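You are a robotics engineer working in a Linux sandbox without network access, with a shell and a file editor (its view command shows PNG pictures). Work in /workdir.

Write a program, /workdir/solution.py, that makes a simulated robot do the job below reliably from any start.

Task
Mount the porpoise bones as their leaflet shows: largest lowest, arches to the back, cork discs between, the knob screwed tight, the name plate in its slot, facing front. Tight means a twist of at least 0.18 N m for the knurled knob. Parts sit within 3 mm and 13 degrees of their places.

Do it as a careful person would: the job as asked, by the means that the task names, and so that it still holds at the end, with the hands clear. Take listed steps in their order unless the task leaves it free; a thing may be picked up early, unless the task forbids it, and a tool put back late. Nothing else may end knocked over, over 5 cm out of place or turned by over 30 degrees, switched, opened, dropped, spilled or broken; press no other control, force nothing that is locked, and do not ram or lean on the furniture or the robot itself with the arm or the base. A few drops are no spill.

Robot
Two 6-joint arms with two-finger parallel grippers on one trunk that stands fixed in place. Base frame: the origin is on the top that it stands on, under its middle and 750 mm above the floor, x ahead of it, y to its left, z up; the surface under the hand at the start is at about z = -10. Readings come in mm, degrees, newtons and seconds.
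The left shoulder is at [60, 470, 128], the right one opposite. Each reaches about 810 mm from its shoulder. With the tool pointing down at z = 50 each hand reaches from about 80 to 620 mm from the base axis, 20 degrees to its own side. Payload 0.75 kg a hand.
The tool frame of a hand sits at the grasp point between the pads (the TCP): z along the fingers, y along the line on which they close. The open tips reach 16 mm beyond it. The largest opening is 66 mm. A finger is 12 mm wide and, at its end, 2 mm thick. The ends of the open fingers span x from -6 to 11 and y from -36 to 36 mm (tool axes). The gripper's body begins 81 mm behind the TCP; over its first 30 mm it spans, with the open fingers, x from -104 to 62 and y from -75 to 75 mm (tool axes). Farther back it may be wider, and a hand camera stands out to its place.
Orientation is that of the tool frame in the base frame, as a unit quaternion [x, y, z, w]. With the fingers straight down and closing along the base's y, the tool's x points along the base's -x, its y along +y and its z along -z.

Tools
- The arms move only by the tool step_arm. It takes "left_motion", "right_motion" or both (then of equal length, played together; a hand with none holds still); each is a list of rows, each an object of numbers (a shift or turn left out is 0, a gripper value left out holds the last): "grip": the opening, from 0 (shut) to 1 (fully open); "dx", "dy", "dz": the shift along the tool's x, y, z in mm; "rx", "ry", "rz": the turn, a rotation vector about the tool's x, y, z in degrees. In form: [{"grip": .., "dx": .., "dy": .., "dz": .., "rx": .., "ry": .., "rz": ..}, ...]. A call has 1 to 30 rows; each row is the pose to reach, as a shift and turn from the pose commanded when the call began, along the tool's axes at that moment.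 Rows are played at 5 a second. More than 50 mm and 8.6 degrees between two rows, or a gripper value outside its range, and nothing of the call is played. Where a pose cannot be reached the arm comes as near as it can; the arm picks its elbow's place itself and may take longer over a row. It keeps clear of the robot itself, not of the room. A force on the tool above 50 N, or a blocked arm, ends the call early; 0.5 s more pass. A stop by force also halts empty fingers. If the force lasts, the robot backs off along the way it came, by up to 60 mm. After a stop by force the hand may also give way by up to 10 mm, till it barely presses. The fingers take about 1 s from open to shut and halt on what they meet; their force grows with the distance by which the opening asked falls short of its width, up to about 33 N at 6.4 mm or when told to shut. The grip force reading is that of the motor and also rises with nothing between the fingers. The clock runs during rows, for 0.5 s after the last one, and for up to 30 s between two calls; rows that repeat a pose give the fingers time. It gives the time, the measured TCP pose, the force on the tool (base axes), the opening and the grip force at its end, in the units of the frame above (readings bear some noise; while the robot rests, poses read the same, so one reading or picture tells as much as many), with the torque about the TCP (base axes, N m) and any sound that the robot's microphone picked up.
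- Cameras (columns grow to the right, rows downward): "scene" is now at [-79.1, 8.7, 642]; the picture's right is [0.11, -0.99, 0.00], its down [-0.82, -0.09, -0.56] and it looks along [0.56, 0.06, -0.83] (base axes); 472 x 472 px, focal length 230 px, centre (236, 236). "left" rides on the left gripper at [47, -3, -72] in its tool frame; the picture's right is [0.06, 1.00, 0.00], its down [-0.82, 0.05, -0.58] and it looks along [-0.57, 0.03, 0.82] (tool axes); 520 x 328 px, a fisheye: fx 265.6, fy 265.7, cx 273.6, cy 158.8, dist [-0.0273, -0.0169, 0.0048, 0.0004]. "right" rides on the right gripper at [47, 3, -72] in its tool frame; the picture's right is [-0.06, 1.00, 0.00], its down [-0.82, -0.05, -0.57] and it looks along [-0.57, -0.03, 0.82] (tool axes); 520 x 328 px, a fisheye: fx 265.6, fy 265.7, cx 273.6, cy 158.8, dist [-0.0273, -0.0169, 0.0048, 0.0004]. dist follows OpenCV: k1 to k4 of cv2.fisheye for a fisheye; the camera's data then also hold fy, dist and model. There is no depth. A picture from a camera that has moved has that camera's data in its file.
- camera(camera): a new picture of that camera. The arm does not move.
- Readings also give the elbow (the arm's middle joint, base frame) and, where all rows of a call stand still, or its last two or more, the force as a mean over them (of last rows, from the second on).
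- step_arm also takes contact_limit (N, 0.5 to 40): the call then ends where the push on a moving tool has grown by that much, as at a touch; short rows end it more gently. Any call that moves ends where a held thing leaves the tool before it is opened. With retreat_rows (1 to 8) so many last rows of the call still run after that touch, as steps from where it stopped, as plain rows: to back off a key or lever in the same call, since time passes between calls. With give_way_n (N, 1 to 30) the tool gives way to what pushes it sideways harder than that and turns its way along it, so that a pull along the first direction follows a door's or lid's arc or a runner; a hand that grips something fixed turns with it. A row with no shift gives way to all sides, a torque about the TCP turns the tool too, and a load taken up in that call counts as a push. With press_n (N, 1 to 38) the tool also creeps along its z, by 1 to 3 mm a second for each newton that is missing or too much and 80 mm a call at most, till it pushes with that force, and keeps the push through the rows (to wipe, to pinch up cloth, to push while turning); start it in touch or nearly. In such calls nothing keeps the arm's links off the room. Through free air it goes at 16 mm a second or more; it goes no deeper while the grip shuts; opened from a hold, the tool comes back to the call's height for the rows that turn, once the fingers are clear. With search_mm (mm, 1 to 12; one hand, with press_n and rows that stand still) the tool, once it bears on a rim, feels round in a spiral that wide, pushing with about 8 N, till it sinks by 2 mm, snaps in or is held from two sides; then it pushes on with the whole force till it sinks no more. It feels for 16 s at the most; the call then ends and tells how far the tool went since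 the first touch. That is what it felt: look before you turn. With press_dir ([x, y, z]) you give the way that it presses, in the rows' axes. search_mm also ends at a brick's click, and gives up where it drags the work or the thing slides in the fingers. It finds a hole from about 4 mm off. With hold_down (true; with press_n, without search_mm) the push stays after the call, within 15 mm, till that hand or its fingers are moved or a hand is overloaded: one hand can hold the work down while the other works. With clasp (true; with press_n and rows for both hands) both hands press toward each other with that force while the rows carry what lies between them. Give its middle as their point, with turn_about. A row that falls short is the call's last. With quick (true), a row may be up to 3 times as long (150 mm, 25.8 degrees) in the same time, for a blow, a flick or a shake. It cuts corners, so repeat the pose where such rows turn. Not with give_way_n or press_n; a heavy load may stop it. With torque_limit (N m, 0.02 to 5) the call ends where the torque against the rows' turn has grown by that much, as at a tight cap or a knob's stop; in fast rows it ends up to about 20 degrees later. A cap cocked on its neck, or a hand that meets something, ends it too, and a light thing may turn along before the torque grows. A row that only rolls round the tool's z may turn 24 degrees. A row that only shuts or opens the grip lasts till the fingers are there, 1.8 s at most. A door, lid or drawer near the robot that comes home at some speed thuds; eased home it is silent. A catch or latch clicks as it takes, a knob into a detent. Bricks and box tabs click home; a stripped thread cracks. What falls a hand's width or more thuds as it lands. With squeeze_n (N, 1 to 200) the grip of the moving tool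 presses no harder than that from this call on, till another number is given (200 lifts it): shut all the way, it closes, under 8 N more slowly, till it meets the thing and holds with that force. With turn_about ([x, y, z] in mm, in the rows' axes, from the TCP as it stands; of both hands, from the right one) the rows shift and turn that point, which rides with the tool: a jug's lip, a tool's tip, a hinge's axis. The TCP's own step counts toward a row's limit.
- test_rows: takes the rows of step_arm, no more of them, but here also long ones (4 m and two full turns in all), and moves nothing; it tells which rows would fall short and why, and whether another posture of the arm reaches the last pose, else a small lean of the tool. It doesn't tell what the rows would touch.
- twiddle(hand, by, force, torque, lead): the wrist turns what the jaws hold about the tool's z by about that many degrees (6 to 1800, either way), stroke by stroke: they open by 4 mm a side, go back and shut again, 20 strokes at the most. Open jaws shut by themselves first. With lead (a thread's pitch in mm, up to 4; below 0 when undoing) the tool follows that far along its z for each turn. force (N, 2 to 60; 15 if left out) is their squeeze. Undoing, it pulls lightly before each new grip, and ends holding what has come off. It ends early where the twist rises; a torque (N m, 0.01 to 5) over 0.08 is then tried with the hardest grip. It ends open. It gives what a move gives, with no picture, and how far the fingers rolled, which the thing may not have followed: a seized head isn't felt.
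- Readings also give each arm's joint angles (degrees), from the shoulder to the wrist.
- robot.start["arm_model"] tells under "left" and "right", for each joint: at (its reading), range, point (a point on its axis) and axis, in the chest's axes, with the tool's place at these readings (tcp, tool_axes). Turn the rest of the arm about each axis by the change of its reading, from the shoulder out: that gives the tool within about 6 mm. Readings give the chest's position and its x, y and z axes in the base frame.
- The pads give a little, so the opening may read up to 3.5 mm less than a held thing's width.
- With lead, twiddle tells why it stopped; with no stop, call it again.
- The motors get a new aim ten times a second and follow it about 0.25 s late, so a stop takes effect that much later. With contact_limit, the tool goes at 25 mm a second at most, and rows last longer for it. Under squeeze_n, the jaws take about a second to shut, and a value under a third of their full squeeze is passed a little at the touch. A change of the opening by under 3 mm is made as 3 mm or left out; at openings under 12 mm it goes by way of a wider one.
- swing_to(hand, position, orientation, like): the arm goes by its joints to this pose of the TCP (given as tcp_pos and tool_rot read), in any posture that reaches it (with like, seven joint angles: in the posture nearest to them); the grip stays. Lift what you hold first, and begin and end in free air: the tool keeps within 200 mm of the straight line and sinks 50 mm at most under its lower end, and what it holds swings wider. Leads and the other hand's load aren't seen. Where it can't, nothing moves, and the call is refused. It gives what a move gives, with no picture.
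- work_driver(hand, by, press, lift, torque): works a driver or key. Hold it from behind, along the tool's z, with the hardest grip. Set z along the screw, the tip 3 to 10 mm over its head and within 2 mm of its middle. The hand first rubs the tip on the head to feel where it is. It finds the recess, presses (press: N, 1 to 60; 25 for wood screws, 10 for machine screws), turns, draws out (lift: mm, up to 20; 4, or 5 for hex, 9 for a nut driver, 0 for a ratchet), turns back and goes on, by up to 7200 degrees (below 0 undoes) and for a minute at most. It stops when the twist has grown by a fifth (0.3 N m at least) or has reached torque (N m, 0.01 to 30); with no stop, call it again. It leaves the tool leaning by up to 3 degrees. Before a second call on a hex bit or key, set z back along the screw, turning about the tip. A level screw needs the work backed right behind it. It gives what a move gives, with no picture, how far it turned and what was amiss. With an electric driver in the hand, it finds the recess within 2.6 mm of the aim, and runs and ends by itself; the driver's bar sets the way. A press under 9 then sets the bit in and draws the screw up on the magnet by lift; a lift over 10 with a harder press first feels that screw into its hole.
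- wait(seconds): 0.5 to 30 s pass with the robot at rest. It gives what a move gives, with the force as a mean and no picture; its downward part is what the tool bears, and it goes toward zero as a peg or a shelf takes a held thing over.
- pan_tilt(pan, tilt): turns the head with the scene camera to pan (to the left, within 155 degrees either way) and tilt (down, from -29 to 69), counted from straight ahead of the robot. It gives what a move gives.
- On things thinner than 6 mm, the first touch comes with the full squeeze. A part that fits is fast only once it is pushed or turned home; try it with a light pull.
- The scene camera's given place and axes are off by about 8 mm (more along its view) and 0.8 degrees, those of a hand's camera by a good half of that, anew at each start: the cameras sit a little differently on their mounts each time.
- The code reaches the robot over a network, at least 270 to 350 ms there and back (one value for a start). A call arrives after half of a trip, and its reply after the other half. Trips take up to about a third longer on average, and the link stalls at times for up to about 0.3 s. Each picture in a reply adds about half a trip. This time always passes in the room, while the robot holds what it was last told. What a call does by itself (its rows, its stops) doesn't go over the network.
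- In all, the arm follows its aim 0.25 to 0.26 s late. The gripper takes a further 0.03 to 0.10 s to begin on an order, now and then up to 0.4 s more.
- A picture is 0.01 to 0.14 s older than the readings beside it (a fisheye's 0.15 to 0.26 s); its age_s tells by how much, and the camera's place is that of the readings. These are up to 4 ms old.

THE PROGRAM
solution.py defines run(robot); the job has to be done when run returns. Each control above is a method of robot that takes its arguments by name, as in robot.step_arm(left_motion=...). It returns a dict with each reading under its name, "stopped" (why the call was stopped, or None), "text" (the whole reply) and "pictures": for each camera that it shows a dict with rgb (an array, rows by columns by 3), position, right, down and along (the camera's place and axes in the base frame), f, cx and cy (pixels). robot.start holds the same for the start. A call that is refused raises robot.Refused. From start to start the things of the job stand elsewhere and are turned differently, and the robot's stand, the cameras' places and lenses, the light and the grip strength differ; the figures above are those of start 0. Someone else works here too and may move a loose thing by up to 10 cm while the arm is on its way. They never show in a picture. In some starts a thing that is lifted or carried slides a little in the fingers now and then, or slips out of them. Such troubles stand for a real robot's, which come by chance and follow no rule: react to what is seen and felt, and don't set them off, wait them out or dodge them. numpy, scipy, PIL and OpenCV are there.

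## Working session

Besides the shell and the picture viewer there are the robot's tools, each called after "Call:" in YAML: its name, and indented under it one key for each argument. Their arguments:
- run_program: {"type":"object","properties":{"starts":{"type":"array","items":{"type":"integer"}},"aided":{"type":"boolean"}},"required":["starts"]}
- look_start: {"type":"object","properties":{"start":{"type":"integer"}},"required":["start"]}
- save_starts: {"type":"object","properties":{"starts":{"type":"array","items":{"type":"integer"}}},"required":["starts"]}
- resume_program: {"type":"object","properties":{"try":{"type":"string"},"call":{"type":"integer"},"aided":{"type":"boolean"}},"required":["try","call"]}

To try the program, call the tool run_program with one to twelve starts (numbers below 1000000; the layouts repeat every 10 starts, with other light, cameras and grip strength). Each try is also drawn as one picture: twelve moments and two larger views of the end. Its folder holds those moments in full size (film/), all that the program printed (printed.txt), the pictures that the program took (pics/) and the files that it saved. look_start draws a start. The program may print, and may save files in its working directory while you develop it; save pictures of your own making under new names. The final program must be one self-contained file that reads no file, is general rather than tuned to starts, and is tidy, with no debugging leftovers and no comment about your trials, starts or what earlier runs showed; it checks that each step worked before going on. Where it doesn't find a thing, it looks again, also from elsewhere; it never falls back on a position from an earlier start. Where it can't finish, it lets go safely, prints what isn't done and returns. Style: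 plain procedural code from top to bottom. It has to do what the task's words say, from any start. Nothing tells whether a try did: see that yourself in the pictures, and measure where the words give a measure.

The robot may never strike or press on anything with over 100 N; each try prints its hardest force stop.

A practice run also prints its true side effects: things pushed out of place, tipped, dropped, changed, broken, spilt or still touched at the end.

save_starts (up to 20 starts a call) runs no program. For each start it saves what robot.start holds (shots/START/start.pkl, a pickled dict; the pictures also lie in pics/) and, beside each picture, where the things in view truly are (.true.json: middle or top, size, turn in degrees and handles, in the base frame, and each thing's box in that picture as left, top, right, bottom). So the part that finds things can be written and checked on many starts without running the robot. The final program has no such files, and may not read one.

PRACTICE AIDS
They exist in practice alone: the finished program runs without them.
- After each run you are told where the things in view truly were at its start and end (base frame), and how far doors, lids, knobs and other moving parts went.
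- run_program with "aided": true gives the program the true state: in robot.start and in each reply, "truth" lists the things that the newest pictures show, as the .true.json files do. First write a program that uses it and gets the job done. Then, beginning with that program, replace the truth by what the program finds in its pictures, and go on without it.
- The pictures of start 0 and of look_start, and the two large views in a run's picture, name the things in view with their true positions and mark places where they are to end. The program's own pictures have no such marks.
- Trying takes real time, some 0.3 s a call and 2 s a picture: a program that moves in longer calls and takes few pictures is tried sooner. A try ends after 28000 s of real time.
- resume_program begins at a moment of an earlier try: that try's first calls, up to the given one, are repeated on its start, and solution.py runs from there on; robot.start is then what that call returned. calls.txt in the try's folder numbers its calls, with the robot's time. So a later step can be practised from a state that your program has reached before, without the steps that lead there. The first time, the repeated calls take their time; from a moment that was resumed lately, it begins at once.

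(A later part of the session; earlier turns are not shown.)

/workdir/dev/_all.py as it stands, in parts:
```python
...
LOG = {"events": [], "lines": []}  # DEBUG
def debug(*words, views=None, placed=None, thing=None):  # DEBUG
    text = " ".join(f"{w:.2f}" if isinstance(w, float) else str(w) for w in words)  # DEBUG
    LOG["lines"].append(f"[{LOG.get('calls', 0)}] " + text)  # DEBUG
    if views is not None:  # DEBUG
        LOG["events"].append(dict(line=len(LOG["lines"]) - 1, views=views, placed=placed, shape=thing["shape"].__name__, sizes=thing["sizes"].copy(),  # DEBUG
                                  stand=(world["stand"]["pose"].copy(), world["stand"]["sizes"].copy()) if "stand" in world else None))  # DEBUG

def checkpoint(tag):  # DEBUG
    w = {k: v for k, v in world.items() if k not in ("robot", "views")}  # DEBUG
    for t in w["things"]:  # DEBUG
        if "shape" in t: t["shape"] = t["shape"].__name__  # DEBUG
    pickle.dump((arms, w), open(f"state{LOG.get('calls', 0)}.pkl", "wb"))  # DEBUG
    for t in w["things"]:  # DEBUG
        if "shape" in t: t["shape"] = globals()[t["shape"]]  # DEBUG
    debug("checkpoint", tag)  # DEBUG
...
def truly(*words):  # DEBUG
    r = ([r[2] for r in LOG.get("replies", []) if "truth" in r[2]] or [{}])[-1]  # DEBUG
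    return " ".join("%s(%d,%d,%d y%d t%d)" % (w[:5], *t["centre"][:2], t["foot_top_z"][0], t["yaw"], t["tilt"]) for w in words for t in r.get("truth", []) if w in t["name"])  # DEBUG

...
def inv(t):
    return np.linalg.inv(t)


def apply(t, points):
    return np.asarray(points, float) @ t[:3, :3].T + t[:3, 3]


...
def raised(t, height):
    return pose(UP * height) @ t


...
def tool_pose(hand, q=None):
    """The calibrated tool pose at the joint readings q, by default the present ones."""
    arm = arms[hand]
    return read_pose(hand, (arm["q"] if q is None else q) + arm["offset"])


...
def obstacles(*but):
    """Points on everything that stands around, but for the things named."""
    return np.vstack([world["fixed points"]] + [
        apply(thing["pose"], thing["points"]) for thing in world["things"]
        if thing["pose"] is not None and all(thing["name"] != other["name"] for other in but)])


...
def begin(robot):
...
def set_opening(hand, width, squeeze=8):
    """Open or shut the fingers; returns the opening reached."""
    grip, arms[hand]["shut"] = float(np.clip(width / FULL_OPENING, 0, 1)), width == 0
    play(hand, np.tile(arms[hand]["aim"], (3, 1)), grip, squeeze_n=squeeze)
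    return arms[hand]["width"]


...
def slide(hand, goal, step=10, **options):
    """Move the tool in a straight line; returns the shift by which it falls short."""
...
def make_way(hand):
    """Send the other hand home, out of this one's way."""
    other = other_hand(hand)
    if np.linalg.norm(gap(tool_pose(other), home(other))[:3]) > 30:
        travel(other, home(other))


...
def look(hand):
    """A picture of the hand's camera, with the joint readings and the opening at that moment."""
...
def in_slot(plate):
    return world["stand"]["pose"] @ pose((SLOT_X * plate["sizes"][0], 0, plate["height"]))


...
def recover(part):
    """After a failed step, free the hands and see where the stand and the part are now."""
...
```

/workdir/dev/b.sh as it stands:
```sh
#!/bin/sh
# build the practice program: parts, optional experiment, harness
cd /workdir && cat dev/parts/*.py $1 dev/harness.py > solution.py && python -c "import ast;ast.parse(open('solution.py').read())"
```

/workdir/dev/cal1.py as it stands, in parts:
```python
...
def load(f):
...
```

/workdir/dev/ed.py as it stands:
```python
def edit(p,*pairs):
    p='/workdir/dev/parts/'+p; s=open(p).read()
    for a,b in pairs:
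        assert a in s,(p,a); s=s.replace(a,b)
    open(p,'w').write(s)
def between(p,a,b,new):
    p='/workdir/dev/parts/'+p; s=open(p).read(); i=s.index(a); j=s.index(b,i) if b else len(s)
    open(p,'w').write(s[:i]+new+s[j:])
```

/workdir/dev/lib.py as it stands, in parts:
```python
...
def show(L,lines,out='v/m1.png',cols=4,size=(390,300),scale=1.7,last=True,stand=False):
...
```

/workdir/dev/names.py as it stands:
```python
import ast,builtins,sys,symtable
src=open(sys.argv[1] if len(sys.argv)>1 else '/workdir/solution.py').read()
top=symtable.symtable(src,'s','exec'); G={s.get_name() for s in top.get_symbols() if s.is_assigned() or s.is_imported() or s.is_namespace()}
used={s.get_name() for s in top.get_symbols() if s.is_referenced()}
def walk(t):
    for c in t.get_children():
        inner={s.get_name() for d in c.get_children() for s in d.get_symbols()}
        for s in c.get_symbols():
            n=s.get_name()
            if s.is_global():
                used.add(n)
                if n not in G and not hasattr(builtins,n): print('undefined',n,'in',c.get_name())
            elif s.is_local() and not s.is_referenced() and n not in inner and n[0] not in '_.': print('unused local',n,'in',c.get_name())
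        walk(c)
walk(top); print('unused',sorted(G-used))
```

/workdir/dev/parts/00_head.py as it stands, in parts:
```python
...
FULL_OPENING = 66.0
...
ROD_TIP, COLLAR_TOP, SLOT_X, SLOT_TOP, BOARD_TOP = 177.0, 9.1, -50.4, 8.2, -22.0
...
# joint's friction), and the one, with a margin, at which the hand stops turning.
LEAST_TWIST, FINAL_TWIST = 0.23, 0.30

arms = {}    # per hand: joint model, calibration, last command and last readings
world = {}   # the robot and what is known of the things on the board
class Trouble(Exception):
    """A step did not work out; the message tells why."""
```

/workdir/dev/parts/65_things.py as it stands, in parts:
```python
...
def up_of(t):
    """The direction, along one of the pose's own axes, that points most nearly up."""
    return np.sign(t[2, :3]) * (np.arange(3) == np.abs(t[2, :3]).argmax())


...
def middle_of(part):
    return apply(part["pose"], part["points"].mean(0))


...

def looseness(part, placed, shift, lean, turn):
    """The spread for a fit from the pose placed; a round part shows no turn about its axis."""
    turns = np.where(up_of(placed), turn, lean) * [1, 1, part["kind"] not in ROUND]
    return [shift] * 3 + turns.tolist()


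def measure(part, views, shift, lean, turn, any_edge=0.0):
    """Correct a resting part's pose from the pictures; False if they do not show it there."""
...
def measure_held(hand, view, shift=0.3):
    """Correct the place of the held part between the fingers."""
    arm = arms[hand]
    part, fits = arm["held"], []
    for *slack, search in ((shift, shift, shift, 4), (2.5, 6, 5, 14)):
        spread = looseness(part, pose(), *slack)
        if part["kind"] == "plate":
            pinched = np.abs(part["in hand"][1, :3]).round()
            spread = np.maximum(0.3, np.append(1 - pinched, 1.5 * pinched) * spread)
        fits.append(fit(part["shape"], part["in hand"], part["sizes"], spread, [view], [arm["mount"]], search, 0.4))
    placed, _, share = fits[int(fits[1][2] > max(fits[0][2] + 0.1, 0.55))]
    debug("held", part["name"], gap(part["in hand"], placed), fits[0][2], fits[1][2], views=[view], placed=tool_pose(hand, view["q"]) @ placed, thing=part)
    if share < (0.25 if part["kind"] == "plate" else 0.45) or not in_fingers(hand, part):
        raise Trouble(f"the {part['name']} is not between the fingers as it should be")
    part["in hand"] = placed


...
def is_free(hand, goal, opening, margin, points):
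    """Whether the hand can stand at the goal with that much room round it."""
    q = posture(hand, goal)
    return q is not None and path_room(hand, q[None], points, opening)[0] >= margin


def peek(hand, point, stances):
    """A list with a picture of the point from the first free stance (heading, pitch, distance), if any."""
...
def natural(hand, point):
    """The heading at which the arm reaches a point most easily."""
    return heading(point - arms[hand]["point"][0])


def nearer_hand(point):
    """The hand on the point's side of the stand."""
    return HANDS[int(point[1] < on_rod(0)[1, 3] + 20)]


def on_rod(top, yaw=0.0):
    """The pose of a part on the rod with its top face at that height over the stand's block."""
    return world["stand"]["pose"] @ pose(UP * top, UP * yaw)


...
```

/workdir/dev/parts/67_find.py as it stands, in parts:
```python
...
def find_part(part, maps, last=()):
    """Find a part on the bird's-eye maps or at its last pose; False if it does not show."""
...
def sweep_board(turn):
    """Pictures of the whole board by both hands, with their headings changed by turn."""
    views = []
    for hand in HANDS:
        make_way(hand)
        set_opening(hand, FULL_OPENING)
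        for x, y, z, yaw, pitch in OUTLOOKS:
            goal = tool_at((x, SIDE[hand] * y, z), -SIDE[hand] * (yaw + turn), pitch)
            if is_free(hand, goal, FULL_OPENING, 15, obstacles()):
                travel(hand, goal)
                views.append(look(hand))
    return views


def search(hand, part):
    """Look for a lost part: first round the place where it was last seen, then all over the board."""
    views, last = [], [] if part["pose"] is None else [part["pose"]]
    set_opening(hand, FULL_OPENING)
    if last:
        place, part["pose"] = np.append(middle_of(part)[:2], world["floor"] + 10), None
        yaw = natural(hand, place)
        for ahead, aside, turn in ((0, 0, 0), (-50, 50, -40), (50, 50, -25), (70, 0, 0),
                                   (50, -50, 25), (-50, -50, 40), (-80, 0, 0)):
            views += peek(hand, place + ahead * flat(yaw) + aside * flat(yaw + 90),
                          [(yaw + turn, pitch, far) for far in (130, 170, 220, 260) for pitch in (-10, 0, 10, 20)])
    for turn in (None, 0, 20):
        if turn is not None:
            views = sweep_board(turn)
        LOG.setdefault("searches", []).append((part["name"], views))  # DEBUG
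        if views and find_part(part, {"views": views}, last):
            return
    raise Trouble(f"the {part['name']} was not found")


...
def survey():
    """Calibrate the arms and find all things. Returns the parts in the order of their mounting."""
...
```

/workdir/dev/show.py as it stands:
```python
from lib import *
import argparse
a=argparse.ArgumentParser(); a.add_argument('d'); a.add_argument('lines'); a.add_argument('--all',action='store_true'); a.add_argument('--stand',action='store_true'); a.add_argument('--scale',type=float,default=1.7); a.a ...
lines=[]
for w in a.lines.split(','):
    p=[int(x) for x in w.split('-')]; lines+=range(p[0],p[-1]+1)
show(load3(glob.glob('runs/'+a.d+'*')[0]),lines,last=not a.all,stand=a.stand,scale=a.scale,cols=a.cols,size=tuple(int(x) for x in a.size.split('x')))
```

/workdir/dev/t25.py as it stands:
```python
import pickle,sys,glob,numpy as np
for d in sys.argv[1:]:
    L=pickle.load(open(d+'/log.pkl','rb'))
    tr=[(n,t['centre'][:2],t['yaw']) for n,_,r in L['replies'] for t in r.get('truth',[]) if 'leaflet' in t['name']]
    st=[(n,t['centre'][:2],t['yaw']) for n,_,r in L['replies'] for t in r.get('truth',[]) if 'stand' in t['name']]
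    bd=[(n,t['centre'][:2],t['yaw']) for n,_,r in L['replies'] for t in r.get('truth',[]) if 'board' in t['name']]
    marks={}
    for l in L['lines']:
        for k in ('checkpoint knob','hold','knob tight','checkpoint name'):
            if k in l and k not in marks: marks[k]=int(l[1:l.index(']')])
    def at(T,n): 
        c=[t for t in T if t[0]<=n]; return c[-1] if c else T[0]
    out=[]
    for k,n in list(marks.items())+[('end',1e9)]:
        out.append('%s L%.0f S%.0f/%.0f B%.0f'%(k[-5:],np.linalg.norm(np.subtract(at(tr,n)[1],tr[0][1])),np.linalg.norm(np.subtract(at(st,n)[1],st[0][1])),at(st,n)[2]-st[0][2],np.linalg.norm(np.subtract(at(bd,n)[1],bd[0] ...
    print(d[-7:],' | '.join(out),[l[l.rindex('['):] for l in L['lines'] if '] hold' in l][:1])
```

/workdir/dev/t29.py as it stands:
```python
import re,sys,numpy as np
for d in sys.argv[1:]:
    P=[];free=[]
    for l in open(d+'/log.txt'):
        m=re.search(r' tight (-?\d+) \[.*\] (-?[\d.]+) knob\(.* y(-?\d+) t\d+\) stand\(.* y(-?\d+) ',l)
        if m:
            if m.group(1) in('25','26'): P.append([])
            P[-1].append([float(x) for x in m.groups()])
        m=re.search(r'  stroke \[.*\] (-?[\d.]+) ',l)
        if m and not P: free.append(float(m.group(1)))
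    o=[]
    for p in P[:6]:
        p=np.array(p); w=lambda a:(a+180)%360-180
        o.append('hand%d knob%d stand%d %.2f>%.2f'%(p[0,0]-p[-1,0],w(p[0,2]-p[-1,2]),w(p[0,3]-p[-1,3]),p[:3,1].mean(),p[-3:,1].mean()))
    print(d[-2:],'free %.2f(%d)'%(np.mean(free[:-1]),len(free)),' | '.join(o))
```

Call:
resume_program:
  try: "019_start44"
  call: 313
  aided: true

```text
start 44: the program ran to its end; ended at 716 s after 112 calls; force stops 0; side effects: none; picture: runs/021_start44/film.png
truly, at the start (base frame, mm): largest vertebra middle [462.0, -371.0, 15.0], turned -162.0 degrees; cork disc middle [224.0, 25.0, 14.0], turned -94.0 degrees; second largest vertebra middle [454.0, 142.0, 15.0], turned -100.0 degrees; cork disc middle [220.0, -26.0, 14.0], turned -94.0 degrees; third largest vertebra middle [323.0, 154.0, 14.0], turned -89.0 degrees; cork disc middle [217.0, -77.0, 14.0], turned -94.0 degrees; third smallest vertebra middle [308.0, -343.0, 14.0], turned 92.0 degrees; cork disc middle [213.0, -128.0, 14.0], turned -94.0 degrees; second smallest vertebra middle [405.0, -228.0, 13.0], turned 58.0 degrees; cork disc middle [210.0, -179.0, 14.0], turned -94.0 degrees; smallest vertebra middle [308.0, 56.0, 13.0], turned -100.0 degrees; name plate middle [226.0, 138.0, 17.0], turned -94.0 degrees; knurled knob middle [212.0, -232.0, 13.0], turned 15.0 degrees; bone display stand middle [352.0, -60.0, 108.0], turned -94.0 degrees; tail bone project board middle [444.0, -67.0, 4.0], turned -94.0 degrees
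truly, at the end (base frame, mm): largest vertebra middle [382.0, -62.0, 48.0], turned -92.0 degrees; second largest vertebra middle [379.0, -62.0, 78.0], turned -94.0 degrees; cork disc middle [220.0, -26.0, 14.0], turned -94.0 degrees; third largest vertebra middle [375.0, -62.0, 107.0], turned -94.0 degrees; cork disc middle [358.0, -61.0, 121.0], turned -64.0 degrees; third smallest vertebra middle [372.0, -62.0, 135.0], turned -95.0 degrees; cork disc middle [357.0, -61.0, 149.0], turned -64.0 degrees; second smallest vertebra middle [405.0, -228.0, 13.0], turned 58.0 degrees; smallest vertebra middle [308.0, 56.0, 13.0], turned -100.0 degrees; name plate middle [226.0, 138.0, 17.0], turned -94.0 degrees; knurled knob middle [212.0, -232.0, 13.0], turned 15.0 degrees
All parts are mounted.
```

Call:
resume_program:
  try: "019_start42"
  call: 540
  aided: true

```text
start 42: the program ran to its end; ended at 1452 s after 254 calls; force stops 0; side effects: none; picture: runs/022_start42/film.png
truly, at the start (base frame, mm): largest vertebra middle [477.0, -180.0, 14.0], turned -88.0 degrees; cork disc middle [265.0, 34.0, 12.0], turned -89.0 degrees; second largest vertebra middle [435.0, 196.0, 13.0], turned 91.0 degrees; cork disc middle [266.0, -14.0, 12.0], turned -89.0 degrees; third largest vertebra middle [325.0, 194.0, 12.0], turned 97.0 degrees; cork disc middle [267.0, -61.0, 12.0], turned -89.0 degrees; third smallest vertebra middle [328.0, -313.0, 12.0], turned 176.0 degrees; cork disc middle [268.0, -109.0, 12.0], turned -89.0 degrees; second smallest vertebra middle [316.0, -180.0, 12.0], turned -109.0 degrees; cork disc middle [270.0, -157.0, 12.0], turned -89.0 degrees; smallest vertebra middle [397.0, 70.0, 11.0], turned -94.0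 degrees; name plate middle [258.0, 139.0, 15.0], turned -89.0 degrees; knurled knob middle [243.0, -224.0, 12.0], turned 24.0 degrees; bone display stand middle [391.0, -34.0, 99.0], turned -89.0 degrees; tail bone project board middle [476.0, -32.0, 3.0], turned -89.0 degrees; tail bone leaflet middle [624.0, -28.0, 125.0], turned -89.0 degrees
truly, at the end (base frame, mm): largest vertebra middle [417.0, -32.0, 44.0], turned -89.0 degrees; second largest vertebra middle [414.0, -33.0, 72.0], turned -92.0 degrees; third largest vertebra middle [411.0, -32.0, 99.0], turned -90.0 degrees; third smallest vertebra middle [409.0, -33.0, 125.0], turned -90.0 degrees; second smallest vertebra middle [406.0, -33.0, 150.0], turned -91.0 degrees; smallest vertebra middle [403.0, -33.0, 175.0], turned -92.0 degrees; name plate middle [345.0, -33.0, 37.0], turned -90.0 degrees; knurled knob middle [394.0, -32.0, 194.0], turned 10.0 degrees
All parts are mounted.
```

Call:
resume_program:
  try: "019_start43"
  call: 499
  aided: true

```text
start 43: the program ran to its end; ended at 1475 s after 351 calls; force stops 0; side effects: none; picture: runs/023_start43/film.png
truly, at the start (base frame, mm): largest vertebra middle [363.0, -323.0, 9.0], turned -92.0 degrees; cork disc middle [158.0, 18.0, 10.0], turned -89.0 degrees; second largest vertebra middle [357.0, 141.0, 11.0], turned -95.0 degrees; cork disc middle [159.0, -29.0, 10.0], turned -89.0 degrees; third largest vertebra middle [243.0, 228.0, 7.0], turned 73.0 degrees; cork disc middle [160.0, -75.0, 10.0], turned -89.0 degrees; third smallest vertebra middle [199.0, -330.0, 6.0], turned -5.0 degrees; cork disc middle [161.0, -122.0, 10.0], turned -89.0 degrees; second smallest vertebra middle [328.0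, -204.0, 10.0], turned 99.0 degrees; cork disc middle [162.0, -169.0, 10.0], turned -89.0 degrees; smallest vertebra middle [210.0, 113.0, 9.0], turned -105.0 degrees; name plate middle [152.0, 121.0, 13.0], turned -89.0 degrees; knurled knob middle [155.0, -260.0, 10.0], turned -76.0 degrees; bone display stand middle [281.0, -50.0, 95.0], turned -89.0 degrees; tail bone project board middle [365.0, -48.0, 1.0], turned -89.0 degrees; tail bone leaflet middle [509.0, -44.0, 127.0], turned -89.0 degrees
truly, at the end (base frame, mm): largest vertebra middle [305.0, -52.0, 41.0], turned -91.0 degrees; second largest vertebra middle [303.0, -52.0, 69.0], turned -91.0 degrees; third largest vertebra middle [300.0, -52.0, 95.0], turned -92.0 degrees; third smallest vertebra middle [297.0, -53.0, 121.0], turned -94.0 degrees; second smallest vertebra middle [294.0, -53.0, 145.0], turned -95.0 degrees; smallest vertebra middle [291.0, -53.0, 169.0], turned -96.0 degrees; name plate middle [235.0, -51.0, 34.0], turned -91.0 degrees; knurled knob middle [283.0, -52.0, 188.0], turned -152.0 degrees; bone display stand middle [278.0, -52.0, 95.0], turned -91.0 degrees
more 0.48 []
more 0.54 []
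more 0.55 []
All parts are mounted.
```

```bash
cd /workdir && grep -h -E "down|wiggled|held|seat" runs/020_start47/log.txt | cut -c1-100; grep -h -E "down (17|21|25|30)|wiggled" runs/021_start44/log.txt; python dev/t29.py runs/022* runs/023*; python dev/t25.py runs/022* runs/023*; grep -h -E "hold|REFUSED" runs/02[23]*/log.txt; grep -h " tight " runs/022*/log.txt | sed 's/.*\] \(-\?[0-9.]*\) .*/\1/' | tr '\n' ' '; echo;  grep -h " tight " runs/023*/log.txt | sed 's/.*\] \(-\?[0-9.]*\) .*/\1/' | tr '\n' ' '
```

```text
[283] held bone 3 [ 0.3  0.7  0.9  0.1 -0.8  0.1] 0.97 0.96
[285] held bone 3 [-0.   0.   0.1  0.  -0.1  0.1] 0.96 0.95
[287] held bone 3 [ 1.1 -0.1  0.9  0.   0.1 -0. ] 0.77 0.87
[292]   down 6 [-1.2  0.3 -2.5]
[293]   down 12 [-0.8  0.6 -1.5]
[294]   down 17 [-0.2  0.5 -1. ]
[295]   down 21 [-0.5  0.9 -4.7]
[297]   wiggled [-0.3  0.3  1.1]
[298]   down 25 [-0.8  0.6 -0.4]
[299]   down 30 [-0.3  0.2 -1.5]
[300]   down 42 [-0.6  0.4  1.9]
[301]   down 60 [-0.1 -0.1  2.1]
[302]   down 85 [-0.3  0.3  1.4]
[303]   down 108 [-0.2  0.4  0.5]
[308] seat [ 0.1 -0.3 -0.5 -0.  -0.  -2.3] 0.69
[334]   down 17 [ 0.4 -0.1  0.2]
[335]   down 21 [ 0.5 -0.4 -0.9]
[336]   down 25 [ 0.4 -0.5  1.6]
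[337]   down 30 [ 0.6 -0.   1.5]
[371]   down 17 [-0.4 -0.6 -0. ]
[372]   down 21 [ 0.  -0.6 -0.3]
[373]   down 25 [ 0.7 -0.1  0.1]
[374]   down 30 [ 0.5 -0.1 -1. ]
[411]   down 17 [-0.2  0.  -1.2]
[412]   down 21 [-0.  -0.6 -2.1]
[413]   down 25 [ 0.4 -0.1 -1.4]
[414]   down 30 [ 0.3 -0.  -2.1]
42 free 0.05(17) hand26 knob22 stand1 0.17>0.34
43 free 0.04(13) hand28 knob27 stand0 0.19>0.32 | hand54 knob26 stand1 0.38>0.52 | hand54 knob12 stand1 0.46>0.37 | hand54 knob13 stand1 0.39>0.53
start42  knob L0 S0/0 B0 | hold L1 S0/0 B0 | tight L1 S2/-1 B0 |  name L1 S2/-1 B0 | end L1 S3/-1 B0 ['[0.4, -1.8, -0.5]']
start43  knob L0 S0/0 B0 | hold L0 S1/-1 B0 | tight L0 S1/0 B0 |  name L1 S3/-2 B1 | end L1 S4/-2 B1 ['[0.9, -1.5, 0.0]']
[578] hold [-0.6  0.1 -0.5 -0.1  0.1 -0.1] 15.20 [0.4, -1.8, -0.5]
[535] hold [ 1.6 -0.4  1.  -0.  -0.2 -0.1] 15.00 [0.9, -1.5, 0.0]
0.10 0.22 0.18 0.18 0.23 0.25 0.23 0.22 0.25 0.27 0.27 0.32 0.32 0.38 
0.19 0.16 0.21 0.18 0.23 0.22 0.21 0.25 0.21 0.28 0.25 0.33 0.31 0.31 0.33 0.35 0.37 0.42 0.41 0.40 0.41 0.43 0.47 0.50 0.50 0.45 0.46 0.44 0.48 0.46 0.36 0.38 0.38 0.38 0.35 0.34 0.30 0.34 0.38 0.49 0.51 0.56 0.48 0.46 0.46 0.46 0.43 0.43 0.44 0.36 0.34 0.35 0.32 0.23 0.32 0.40 0.45 0.49 0.54 0.59 0.55 0.52 0.47 0.47 0.51 0.41 0.40 0.35 0.39 0.38 0.34 0.34 0.38 0.46 0.52 0.55 0.59 0.55 0.53 0.52 0.50 0.45 0.47 0.45 0.38 0.35 0.40 0.30 0.34 0.22 0.26 0.33 0.42 0.50 0.51 0.56 0.53 0.51 0.54 
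```

```bash
cd /workdir && cat > dev/t30.py <<'E'
import pickle,glob,re,numpy as np,sys
for d in sys.argv[1:]:
    T=open(d+'/log.txt').read().split('\n')
    for i,l in enumerate(T):
        if 'TROUBLE' in l and ('left the tool' in l or 'between the fingers' in l) and 'TROUBLE' not in ''.join(T[i-3:i]):
            j=max(k for k in range(i) if 'before closing' in T[k]); k=max(k for k in range(i) if '] take' in T[k])
            n0,n=[int(x[1:x.index(']')]) for x in (T[j],l)]
            L=pickle.load(open(d+'/log.pkl','rb')); h='left' if ' left' in T[k] else 'right'
            print(d[-11:],T[k][5:30],[(a-n0,round(r[h+'_tcp_pos'][2]),r[h+'_gripper_width']) for a,_,r in L['replies'] if n0<a<=n and 't' in r and h+'_tcp_pos' in r])
E
python dev/t30.py runs/01[5-9]_*
```

```text
018_start30  take bone 4 right 45.00  [(1, 26, 29.4), (3, 59, 29.4), (5, 173, 15.6), (6, 174, 0.0)]
018_start30  take name plate left -90 [(1, 26, 2.8), (2, 61, 2.8), (4, 92, 2.8), (6, 71, 2.8), (8, 69, 2.8), (9, 70, 2.8), (10, 67, 2.8), (11, 65, 2.8), (12, 60, 2.8), (13, 58, 2.8), (14, 52, 2.8)]
018_start37  take name plate left -90 [(1, 35, 2.8), (2, 72, 0.0), (3, 71, 0.0)]
018_start39  take cork disc 5 left -9 [(1, 19, 25.8), (3, 54, 0.0), (4, 53, 0.0)]
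018_start39  take knob right 60.00 10 [(1, 20, 26.4), (3, 54, 26.4), (5, 176, 6.6), (6, 176, 0.0)]
019_start45  take bone 1 right -213.8 [(1, 30, 39.6), (3, 64, 37.4)]
019_start46  take bone 2 left 45.41 4 [(1, 41, 38.5), (3, 77, 26.1), (4, 77, 11.1)]
019_start47  take name plate right 89 [(1, 34, 2.9), (2, 71, 0.0), (3, 72, 0.0)]
```

```bash
cd /workdir && cat > /tmp/e.py <<'E'
import sys; sys.path.insert(0,'dev')
from ed import *
edit('00_head.py',('0.23, 0.30','0.23, 0.32'))
edit('67_find.py',('''def search(hand, part):''','''def study(part):
    """Measure a part that has been found anew from close by and from three sides; False if it does not show."""
    place, views = middle_of(part), []
    hand = nearer_hand(place)
    make_way(hand)
    for yaw in natural(hand, place) + np.array([-55, 0, 55]):
        views += peek(hand, place, [(yaw + more, pitch, far) for far in (70, 100, 140, 180)
                                    for pitch in (25, 10, -5) for more in (0, 20, -20)])
    if part["kind"] == "plate":
        part["sizes"][1] = SLOT_TOP * part["sizes"][0] * in_a_slot(part)
    return measure(part, views, 3, 8, 5) and measure(part, views, 1, 3, 2)


def search(hand, part):'''),
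('''    set_opening(hand, FULL_OPENING)
    if last:''','''    if part["kind"] == "plate":
        part["sizes"][1:] = 0
    set_opening(hand, FULL_OPENING)
    if last:'''),
('find_part(part, {"views": views}, last):','find_part(part, {"views": views}, last) and study(part):'),
('''    raise Trouble(f"the {part['name']} was not found")''','''        part["pose"] = None
    raise Trouble(f"the {part['name']} was not found")'''))
edit('65_things.py',('''def looseness(''','''def in_a_slot(plate):
    """Whether the plate stands with its foot in the stand's slot or in that of its holder."""
    slots = [thing["pose"] for thing in world["things"] if thing["name"] == "holder"] + [in_slot(plate)]
    return up_of(plate["pose"])[2] > 0 and any(
        (np.abs(apply(inv(slot), middle_of(plate))[:2]) < [6, 30]).all() for slot in slots)


def looseness('''))
E
python /tmp/e.py; cat > dev/x7.py <<'E'

RNG = np.random.default_rng(1)
def drop(hand, part, *a):
    mode = RNG.random()
    if mode < 0.6:
        slide(hand, raised(tool_pose(hand), -RNG.uniform(0, 18)))
    else:
        t = raised(tool_pose(hand), RNG.uniform(30, 100))
        t[:3, 3] += (on_rod(0)[:3, 3] - t[:3, 3]) * [1, 1, 0] * RNG.uniform(0, 0.3)
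        if is_free(hand, t, 30, 15, obstacles()): slide(hand, t)
    w = arms[hand]["width"]
    set_opening(hand, max(w + 8, 13)); set_opening(hand, 0)
    look(hand); world["robot"].camera(camera="scene")
    debug("DROP", part["name"], mode < 0.6, truly(part["name"].split()[-1]) if part["kind"] in ("plate", "knob") else "")
    raise Trouble("dropped")
thread = set_knob_on = slot_plate = drop
def run(robot):
    global RNG
    RNG = np.random.default_rng(int(abs(robot.start["left_tcp_pos"][0]) * 10))
    begin(robot)
    parts = survey()
    for k, n in PLAN:
        part = parts[k]; world["parts"] = [part]; out = []
        for attempt in range(n + 3):
            try:
                if attempt: recover(part)
                checkpoint(part["name"])
                {"knob": mount_knob, "plate": mount_plate}.get(part["kind"], mount_on_rod)(part)
            except Trouble as trouble:
                debug("TROUBLE", trouble); checkpoint("trouble")
                out.append("%d %s" % (LOG["calls"], "." if str(trouble) == "dropped" else str(trouble)[:60]))
                if "not found" in str(trouble) or "no hand" in str(trouble) or sum(o.endswith(".") for o in out) > n: break
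        if "not found" not in out[-1]:
            try: recover(part)
            except Trouble as trouble: out.append("last: " + str(trouble))
        print(part["name"], "|".join(out))
PLAN = [(12, 3), (11, 2), (1, 2), (10, 1)]
E
dev/b.sh dev/x7.py; python dev/names.py | grep -v "unused local"
```

```text
unused ['restore']
```

Call:
run_program:
  starts: [30,33,36,37]
  aided: true

```text
start 30: the program ran to its end; ended at 1611 s after 858 calls; force stops 0; side effects: none; picture: runs/024_start30/film.png
truly, at the start (base frame, mm): largest vertebra middle [414.0, -162.0, 8.0], turned -84.0 degrees; cork disc middle [191.0, 98.0, 7.0], turned -88.0 degrees; second largest vertebra middle [395.0, 231.0, 8.0], turned -94.0 degrees; cork disc middle [193.0, 50.0, 7.0], turned -88.0 degrees; third largest vertebra middle [261.0, 284.0, 7.0], turned -144.0 degrees; cork disc middle [195.0, 2.0, 7.0], turned -88.0 degrees; third smallest vertebra middle [293.0, -224.0, 7.0], turned -123.0 degrees; cork disc middle [197.0, -47.0, 7.0], turned -88.0 degrees; second smallest vertebra middle [302.0, -75.0, 6.0], turned -81.0 degrees; cork disc middle [199.0, -95.0, 7.0], turned -88.0 degrees; smallest vertebra middle [325.0, 137.0, 6.0], turned -93.0 degrees; name plate middle [182.0, 205.0, 9.0], turned -88.0 degrees; knurled knob middle [193.0, -164.0, 6.0], turned -33.0 degrees; bone display stand middle [320.0, 31.0, 95.0], turned -88.0 degrees; tail bone project board middle [407.0, 35.0, -3.0], turned -88.0 degrees; tail bone leaflet middle [557.0, 42.0, 122.0], turned -88.0 degrees
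truly, at the end (base frame, mm): largest vertebra middle [414.0, -162.0, 8.0], turned -84.0 degrees; cork disc middle [192.0, 97.0, 7.0], turned -84.0 degrees; second largest vertebra middle [395.0, 231.0, 8.0], turned -94.0 degrees; cork disc middle [194.0, 50.0, 7.0], turned -88.0 degrees; third largest vertebra middle [261.0, 284.0, 7.0], turned -144.0 degrees; cork disc middle [196.0, 2.0, 7.0], turned -88.0 degrees; third smallest vertebra middle [293.0, -224.0, 7.0], turned -123.0 degrees; cork disc middle [197.0, -47.0, 7.0], turned -88.0 degrees; second smallest vertebra middle [302.0, -75.0, 6.0], turned -81.0 degrees; cork disc middle [199.0, -95.0, 7.0], turned -88.0 degrees; smallest vertebra middle [290.0, 158.0, 6.0], turned -86.0 degrees; name plate middle [220.0, 154.0, 9.0], turned -89.0 degrees; knurled knob middle [203.0, -170.0, 6.0], turned -7.0 degrees; bone display stand middle [320.0, 31.0, 95.0], turned -88.0 degrees; tail bone project board middle [407.0, 35.0, -3.0], turned -88.0 degrees; tail bone leaflet middle [539.0, 52.0, 122.0], turned -90.0 degrees
name plate 135 .|192 .|250 .|306 .
knob 359 .|415 .|557 .
cork disc 1 606 .|656 .|708 .
bone 6 757 .|829 .

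start 33: the program ran to its end; ended at 1409 s after 725 calls; force stops 0; side effects: none; picture: runs/024_start33/film.png
truly, at the start (base frame, mm): largest vertebra middle [363.0, -324.0, 9.0], turned -92.0 degrees; second largest vertebra middle [357.0, 141.0, 11.0], turned -95.0 degrees; cork disc middle [159.0, -29.0, 10.0], turned -89.0 degrees; third largest vertebra middle [243.0, 228.0, 7.0], turned 73.0 degrees; cork disc middle [160.0, -75.0, 10.0], turned -89.0 degrees; third smallest vertebra middle [199.0, -328.0, 6.0], turned -5.0 degrees; cork disc middle [161.0, -122.0, 10.0], turned -89.0 degrees; second smallest vertebra middle [328.0, -204.0, 10.0], turned 99.0 degrees; cork disc middle [162.0, -169.0, 10.0], turned -89.0 degrees; smallest vertebra middle [210.0, 113.0, 9.0], turned -105.0 degrees; name plate middle [152.0, 121.0, 13.0], turned -89.0 degrees; knurled knob middle [155.0, -260.0, 10.0], turned -76.0 degrees
truly, at the end (base frame, mm): largest vertebra middle [363.0, -324.0, 9.0], turned -92.0 degrees; cork disc middle [158.0, 18.0, 10.0], turned -89.0 degrees; second largest vertebra middle [357.0, 141.0, 11.0], turned -95.0 degrees; cork disc middle [159.0, -29.0, 10.0], turned -89.0 degrees; third largest vertebra middle [243.0, 228.0, 7.0], turned 73.0 degrees; cork disc middle [160.0, -75.0, 10.0], turned -89.0 degrees; third smallest vertebra middle [199.0, -331.0, 6.0], turned -5.0 degrees; cork disc middle [161.0, -122.0, 10.0], turned -89.0 degrees; second smallest vertebra middle [328.0, -204.0, 10.0], turned 99.0 degrees; cork disc middle [163.0, -168.0, 10.0], turned -80.0 degrees; smallest vertebra middle [227.0, 72.0, 9.0], turned -108.0 degrees; name plate middle [199.0, 53.0, 13.0], turned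 -91.0 degrees; knurled knob middle [208.0, -220.0, 10.0], turned -75.0 degrees; bone display stand middle [281.0, -50.0, 95.0], turned -89.0 degrees; tail bone project board middle [365.0, -48.0, 1.0], turned -89.0 degrees; tail bone leaflet middle [507.0, -43.0, 127.0], turned -90.0 degrees
name plate 133 .|189 .|245 .|300 .
knob 349 .|397 .|447 .
cork disc 1 495 .|545 .|599 .
bone 6 649 .|696 .

start 36: the program ran to its end; ended at 1912 s after 1009 calls; force stops 0; side effects: none; picture: runs/024_start36/film.png
truly, at the start (base frame, mm): largest vertebra middle [403.0, -311.0, 12.0], turned -88.0 degrees; cork disc middle [183.0, -13.0, 11.0], turned -92.0 degrees; second largest vertebra middle [434.0, 168.0, 12.0], turned 1.0 degrees; cork disc middle [181.0, -65.0, 11.0], turned -92.0 degrees; third largest vertebra middle [296.0, 192.0, 11.0], turned -83.0 degrees; cork disc middle [180.0, -118.0, 11.0], turned -92.0 degrees; third smallest vertebra middle [275.0, -354.0, 11.0], turned 24.0 degrees; cork disc middle [178.0, -170.0, 11.0], turned -92.0 degrees; second smallest vertebra middle [289.0, -209.0, 10.0], turned -85.0 degrees; cork disc middle [177.0, -223.0, 11.0], turned -92.0 degrees; smallest vertebra middle [177.0, 184.0, 9.0], turned 32.0 degrees; name plate middle [181.0, 103.0, 14.0], turned -92.0 degrees; knurled knob middle [171.0, -279.0, 10.0], turned 165.0 degrees; bone display stand middle [317.0, -95.0, 107.0], turned -92.0 degrees; tail bone project board middle [411.0, -98.0, 1.0], turned -92.0 degrees; tail bone leaflet middle [569.0, -99.0, 122.0], turned -93.0 degrees
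truly, at the end (base frame, mm): largest vertebra middle [403.0, -311.0, 12.0], turned -88.0 degrees; cork disc middle [181.0, -13.0, 11.0], turned -97.0 degrees; second largest vertebra middle [434.0, 168.0, 12.0], turned 1.0 degrees; cork disc middle [181.0, -65.0, 11.0], turned -92.0 degrees; third largest vertebra middle [296.0, 192.0, 11.0], turned -83.0 degrees; cork disc middle [180.0, -118.0, 11.0], turned -92.0 degrees; third smallest vertebra middle [275.0, -354.0, 11.0], turned 24.0 degrees; cork disc middle [181.0, -170.0, 11.0], turned -85.0 degrees; second smallest vertebra middle [289.0, -209.0, 10.0], turned -85.0 degrees; cork disc middle [167.0, -219.0, 9.0], turned -102.0 degrees; smallest vertebra middle [212.0, 103.0, 9.0], turned 32.0 degrees; name plate middle [281.0, 87.0, 14.0], turned -137.0 degrees; knurled knob middle [318.0, -280.0, 10.0], turned -150.0 degrees; bone display stand middle [317.0, -95.0, 107.0], turned -92.0 degrees; tail bone project board middle [411.0, -98.0, 1.0], turned -92.0 degrees; tail bone leaflet middle [535.0, -83.0, 122.0], turned -98.0 degrees
name plate 134 .|190 .|245 .|327 the name plate is not where it was|408 the left arm stopped: stopped in row 29 (left hand): the hel|486 .
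knob 535 .|671 .|736 .
cork disc 1 785 .|835 .|887 .
bone 6 936 .|981 .

start 37: the program ran to its end; ended at 1447 s after 781 calls; force stops 0; side effects: none; picture: runs/024_start37/film.png
truly, at the start (base frame, mm): largest vertebra middle [346.0, -219.0, 17.0], turned -87.0 degrees; cork disc middle [143.0, 47.0, 15.0], turned -91.0 degrees; second largest vertebra middle [349.0, 165.0, 16.0], turned -97.0 degrees; cork disc middle [142.0, 0.0, 15.0], turned -91.0 degrees; third largest vertebra middle [123.0, 263.0, 12.0], turned 1.0 degrees; cork disc middle [141.0, -47.0, 16.0], turned -91.0 degrees; third smallest vertebra middle [208.0, -287.0, 15.0], turned -128.0 degrees; cork disc middle [141.0, -95.0, 16.0], turned -91.0 degrees; second smallest vertebra middle [241.0, -128.0, 15.0], turned -84.0 degrees; cork disc middle [140.0, -142.0, 16.0], turned -91.0 degrees; smallest vertebra middle [216.0, 109.0, 14.0], turned 19.0 degrees; name plate middle [140.0, 152.0, 18.0], turned -91.0 degrees; knurled knob middle [120.0, -211.0, 15.0], turned -56.0 degrees
truly, at the end (base frame, mm): largest vertebra middle [346.0, -219.0, 17.0], turned -87.0 degrees; cork disc middle [143.0, 47.0, 15.0], turned -91.0 degrees; second largest vertebra middle [349.0, 166.0, 16.0], turned -97.0 degrees; cork disc middle [142.0, 0.0, 15.0], turned -91.0 degrees; third largest vertebra middle [123.0, 264.0, 12.0], turned 0.0 degrees; cork disc middle [141.0, -47.0, 15.0], turned -91.0 degrees; third smallest vertebra middle [208.0, -287.0, 15.0], turned -128.0 degrees; cork disc middle [141.0, -95.0, 16.0], turned -91.0 degrees; second smallest vertebra middle [241.0, -128.0, 15.0], turned -84.0 degrees; cork disc middle [165.0, -121.0, 7.0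], turned -83.0 degrees; smallest vertebra middle [222.0, 81.0, 14.0], turned 22.0 degrees; name plate middle [167.0, 106.0, 18.0], turned -90.0 degrees; knurled knob middle [159.0, -167.0, 15.0], turned -57.0 degrees; bone display stand middle [265.0, -25.0, 102.0], turned -91.0 degrees; tail bone project board middle [350.0, -27.0, 6.0], turned -91.0 degrees; tail bone leaflet middle [489.0, -24.0, 136.0], turned -92.0 degrees
name plate 137 the right arm stopped: stopped in row 12 (right hand): the h|194 .|251 .|311 .|368 .
knob 416 .|462 .|509 .
cork disc 1 560 .|607 .|654 .
bone 6 704 .|753 .
```

```bash
cd /workdir && cat > dev/lg.sh <<'E'
#!/bin/sh
# lg.sh RUN from to [exclude]
grep -n "" /workdir/runs/$1/log.txt | awk -F'[][]' -v a=$2 -v b=$3 '$2>=a && $2<=b' | grep -v -E "checkpoint|\] stand|${4:-zzz}" | sed 's/  */ /g; s/\[ /[/; s/ \]/]/' | cut -c1-${5:-125}; echo
E
chmod +x dev/lg.sh; dev/lg.sh 024_start36 245 486 "before|held"; dev/lg.sh 024_start36 535 671 "before|held|measure"; dev/lg.sh 024_start30 415 557 "before|held|measure"
```

```text
64:[245] DROP name plate False plate(215,31,-1 y-90 t90)
65:[245] TROUBLE dropped
68:[267] find name plate 0.95 [200. 27.9 3.1] -150.74 [1. -0. 0.] 0.00
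69:[273] measure name plate 3 [-0.8 0.2 -1.2 0. -0. 0.2] 0.75
70:[273] measure name plate 3 [-0. 0.1 0. 0. -0. -0.1] 0.75
73:[278] tip up []
74:[278] drag right [213.8 27.9 4.1] [30.6 25.7 0.]
75:[300] find name plate 0.91 [211.1 41.3 -0.5] -7.06 [1. 0. -0.] 0.00
76:[307] measure name plate 3 [-2. -3.7 2.3 0. -0. 0.8] 0.74
77:[307] measure name plate 3 [-0.1 0.1 0.1 0. 0. -0.1] 0.73
78:[307] tip up [(18, 'left')]
79:[307] take name plate left -91.18 45.00
80:[312] measure name plate 2 [0.2 0.4 0.5 0. -0. -0.4] 0.97
81:[315] measure name plate 3 [0.1 -0.2 -0.1 0. -0. 0.2] 0.92
82:[315] measure name plate 1 [0.1 -0.2 -0. 0. 0. 0.] 0.86
85:[327] measure name plate 1 [0.4 0.1 4.5 -0. 0. -0.9] 0.29
86:[327] TROUBLE the name plate is not where it was
89:[349] find name plate 0.93 [211.9 71.9 8.9] -17.82 [1. -0. 0.] 8.69
90:[355] measure name plate 3 [-0.7 -0.7 -1.5 -0.6 -0.3 0.4] 0.87
91:[355] measure name plate 3 [0.1 0. 0. -0. 0.1 -0.1] 0.89
94:[360] tip up []
95:[360] drag right [210.9 56.7 9.1] [40. 0. 0.]
96:[385] find name plate 0.86 [226.2 50.4 0.9] 95.26 [1. -0. 0.] 6.66
97:[392] measure name plate 3 [-0.9 -4.2 0.5 6.6 0.7 1.1] 0.66
98:[392] measure name plate 3 [0. -0. 0. -0. -0. -0.] 0.69
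99:[392] tip up [(3, 'left'), (3, 'left')]
100:[392] take name plate left -4.40 -45.00
101:[397] measure name plate 2 [-0.7 1.1 0.4 0. 0. -0.3] 0.90
102:[400] measure name plate 3 [0.5 0.1 -0.1 -0. 0. -0.] 0.87
103:[400] measure name plate 1 [0.3 0.1 0. 0. 0. 0.] 0.96
110:[431] find name plate 0.87 [377.9 37.7 34.3] 45.52 [0. 1. -0.] 0.00
111:[437] measure name plate 3 [-0.5 -0. 0. -0. -0. -0.3] 0.85
112:[437] measure name plate 3 [0. -0. 0. -0. -0. 0.] 0.81
115:[446] measure name plate 1 [0.3 0.7 -0.2 -0. 0. 1.6] 0.89
116:[446] read [4.1 99.7 0. 0.]
117:[446] tip up [(20, 'left'), (18, 'left')]
118:[446] take name plate left -43.08 45.00
119:[451] measure name plate 2 [1.1 -0.3 -0.6 0. 0. -0.5] 0.71
120:[454] measure name plate 3 [-0.1 -0.1 0.5 -0. -0. -0.1] 0.86
121:[454] measure name plate 1 [-0. -0.1 0.1 0. 0. 0.] 1.00
124:[467] plan name plate 0.96 left []
125:[467] take name plate left -136.95 34.82
126:[472] measure name plate 2 [1.4 0.5 1.5 -0.1 0.1 -0.6] 0.96
127:[476] measure name plate 3 [-0. -0.1 -0.1 -0. 0. 0.] 0.95
128:[476] measure name plate 1 [-0.1 -0.1 -0. 0. 0. 0.] 0.97
131:[486] DROP name plate True plate(281,87,-1 y-137 t0)
132:[486] TROUBLE dropped

147:[535] DROP knob False knob(197,-237,-7 y156 t48)
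148:[535] TROUBLE dropped
151:[557] find knob 0.77 [196.4 -237.7 19.7] 0.31 [-0. 0. 1.] 15.89
153:[647] find knob 0.71 [194.6 -238.1 19.3] 0.01 [-0. 0. 1.] 0.00
157:[653] plan knob 7.96 right [90]
158:[653] take knob right -199.55 8.70
165:[671] DROP knob True knob(220,-282,-2 y-95 t90)
166:[671] TROUBLE dropped

114:[415] DROP knob True knob(228,-110,-4 y-34 t0)
115:[415] TROUBLE dropped
118:[438] find knob 0.97 [225.9 -109. 15.] 0.00 [-0. -0. 1.] 0.00
120:[528] find knob 0.95 [204.1 -172.7 14.9] 0.00 [-0. -0. 1.] 0.00
124:[534] plan knob 2.13 left [90]
125:[534] take knob left -80.00 25.00
132:[557] DROP knob True knob(203,-170,-4 y-7 t0)
133:[557] TROUBLE dropped
```

```bash
cd /workdir && cat > dev/tr.py <<'E'
import pickle,sys
L=pickle.load(open('/workdir/runs/%s/log.pkl'%sys.argv[1],'rb')); a,b=int(sys.argv[2]),int(sys.argv[3]); last=None
for n,name,r in L['replies']:
    if a<=n<=b:
        for t in r.get('truth',[]):
            if sys.argv[4] in t['name']:
                s='%s y%d t%d %s'%(t['centre'],t['yaw'],t['tilt'],t['foot_top_z'])
                if s!=last: print(n,s.replace('.0',''),*([r[sys.argv[5]+'_tcp_pos'],r[sys.argv[5]+'_gripper_width']] if len(sys.argv)>5 and 'left_tcp_pos' in r else [])); last=s
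E
python dev/tr.py 024_start36 274 412 plate left; dev/lg.sh 024_start36 316 326; dev/lg.sh 024_start36 401 409; python dev/tr.py 024_start36 533 600 knob;  dev/lg.sh 024_start36 558 570; python dev/show.py 024_start36 76,84,85,90,97,105,152 --scale 1.8
```

```text
274 [215, 31, 1] y-90 t90 [-1, 3] [173.5, 38.4, 64.1] 65.9
283 [215, 32, 1] y-90 t90 [-1, 3] [173.4, 410.2, 269.5] 65.9
284 [225, 41, 1] y-91 t90 [-1, 3] [173.4, 410.2, 269.5] 65.9
318 [223, 41, 34] y-92 t90 [32, 37] [216.4, 68.4, 49.4] 28.5
320 [246, 60, 57] y44 t90 [21, 92] [262.4, 61.0, 83.7] 28.5
321 [246, 59, 37] y36 t90 [2, 73] [262.3, 60.5, 64.7] 28.5
322 [247, 60, 35] y27 t91 [-1, 71] [262.8, 60.7, 61.3] 28.5
323 [211, 61, 6] y-1 t90 [-1, 13] [264.2, 61.1, 58.1] 41.4
368 [213, 62, 6] y-3 t91 [-1, 13] [172.6, 408.9, 269.6] 65.5
369 [226, 65, 1] y-4 t90 [-1, 3] [172.6, 408.9, 269.5] 65.5
370 [227, 65, 1] y-4 t90 [-1, 3] [172.6, 408.9, 269.5] 65.5
404 [228, 65, 36] y-4 t90 [34, 38] [261.4, 64.8, 45.9] 28.1
405 [228, 64, 37] y-4 t90 [34, 39]
406 [367, 52, 35] y54 t90 [-1, 70] [382.2, 56.4, 84.5] 0.0
407 [367, 52, 35] y65 t90 [-1, 70] [382.4, 56.1, 84.5] 0.0
408 [367, 52, 35] y135 t90 [-1, 70] [382.4, 56.1, 84.5] 0.0
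83:[316] before closing [-0.5 0.1 -0.3 0. -0.3 0.1]
84:[319] held name plate [-0.1 0.6 -0.1 -0. -0.4 -0.] 0.90 0.95

104:[402] before closing [-0.4 0.7 -0. 0. 0. -0.1]
105:[405] held name plate [-0.2 0.6 0. 0.1 -0.2 -0.] 0.98 0.92
106:[406] stop left stopped in row 29 (left hand): the held thing left the tool; the commanded pose is now the measured one [
107:[408] TROUBLE the left arm stopped: stopped in row 29 (left hand): the held thing left the tool; the commanded pose is no

533 [197, -237, 13] y156 t48 [-7, 33]
152:[563] measure knob 3 [0.6 -0.4 2. 2.9 -5. -0.8] 0.52
```

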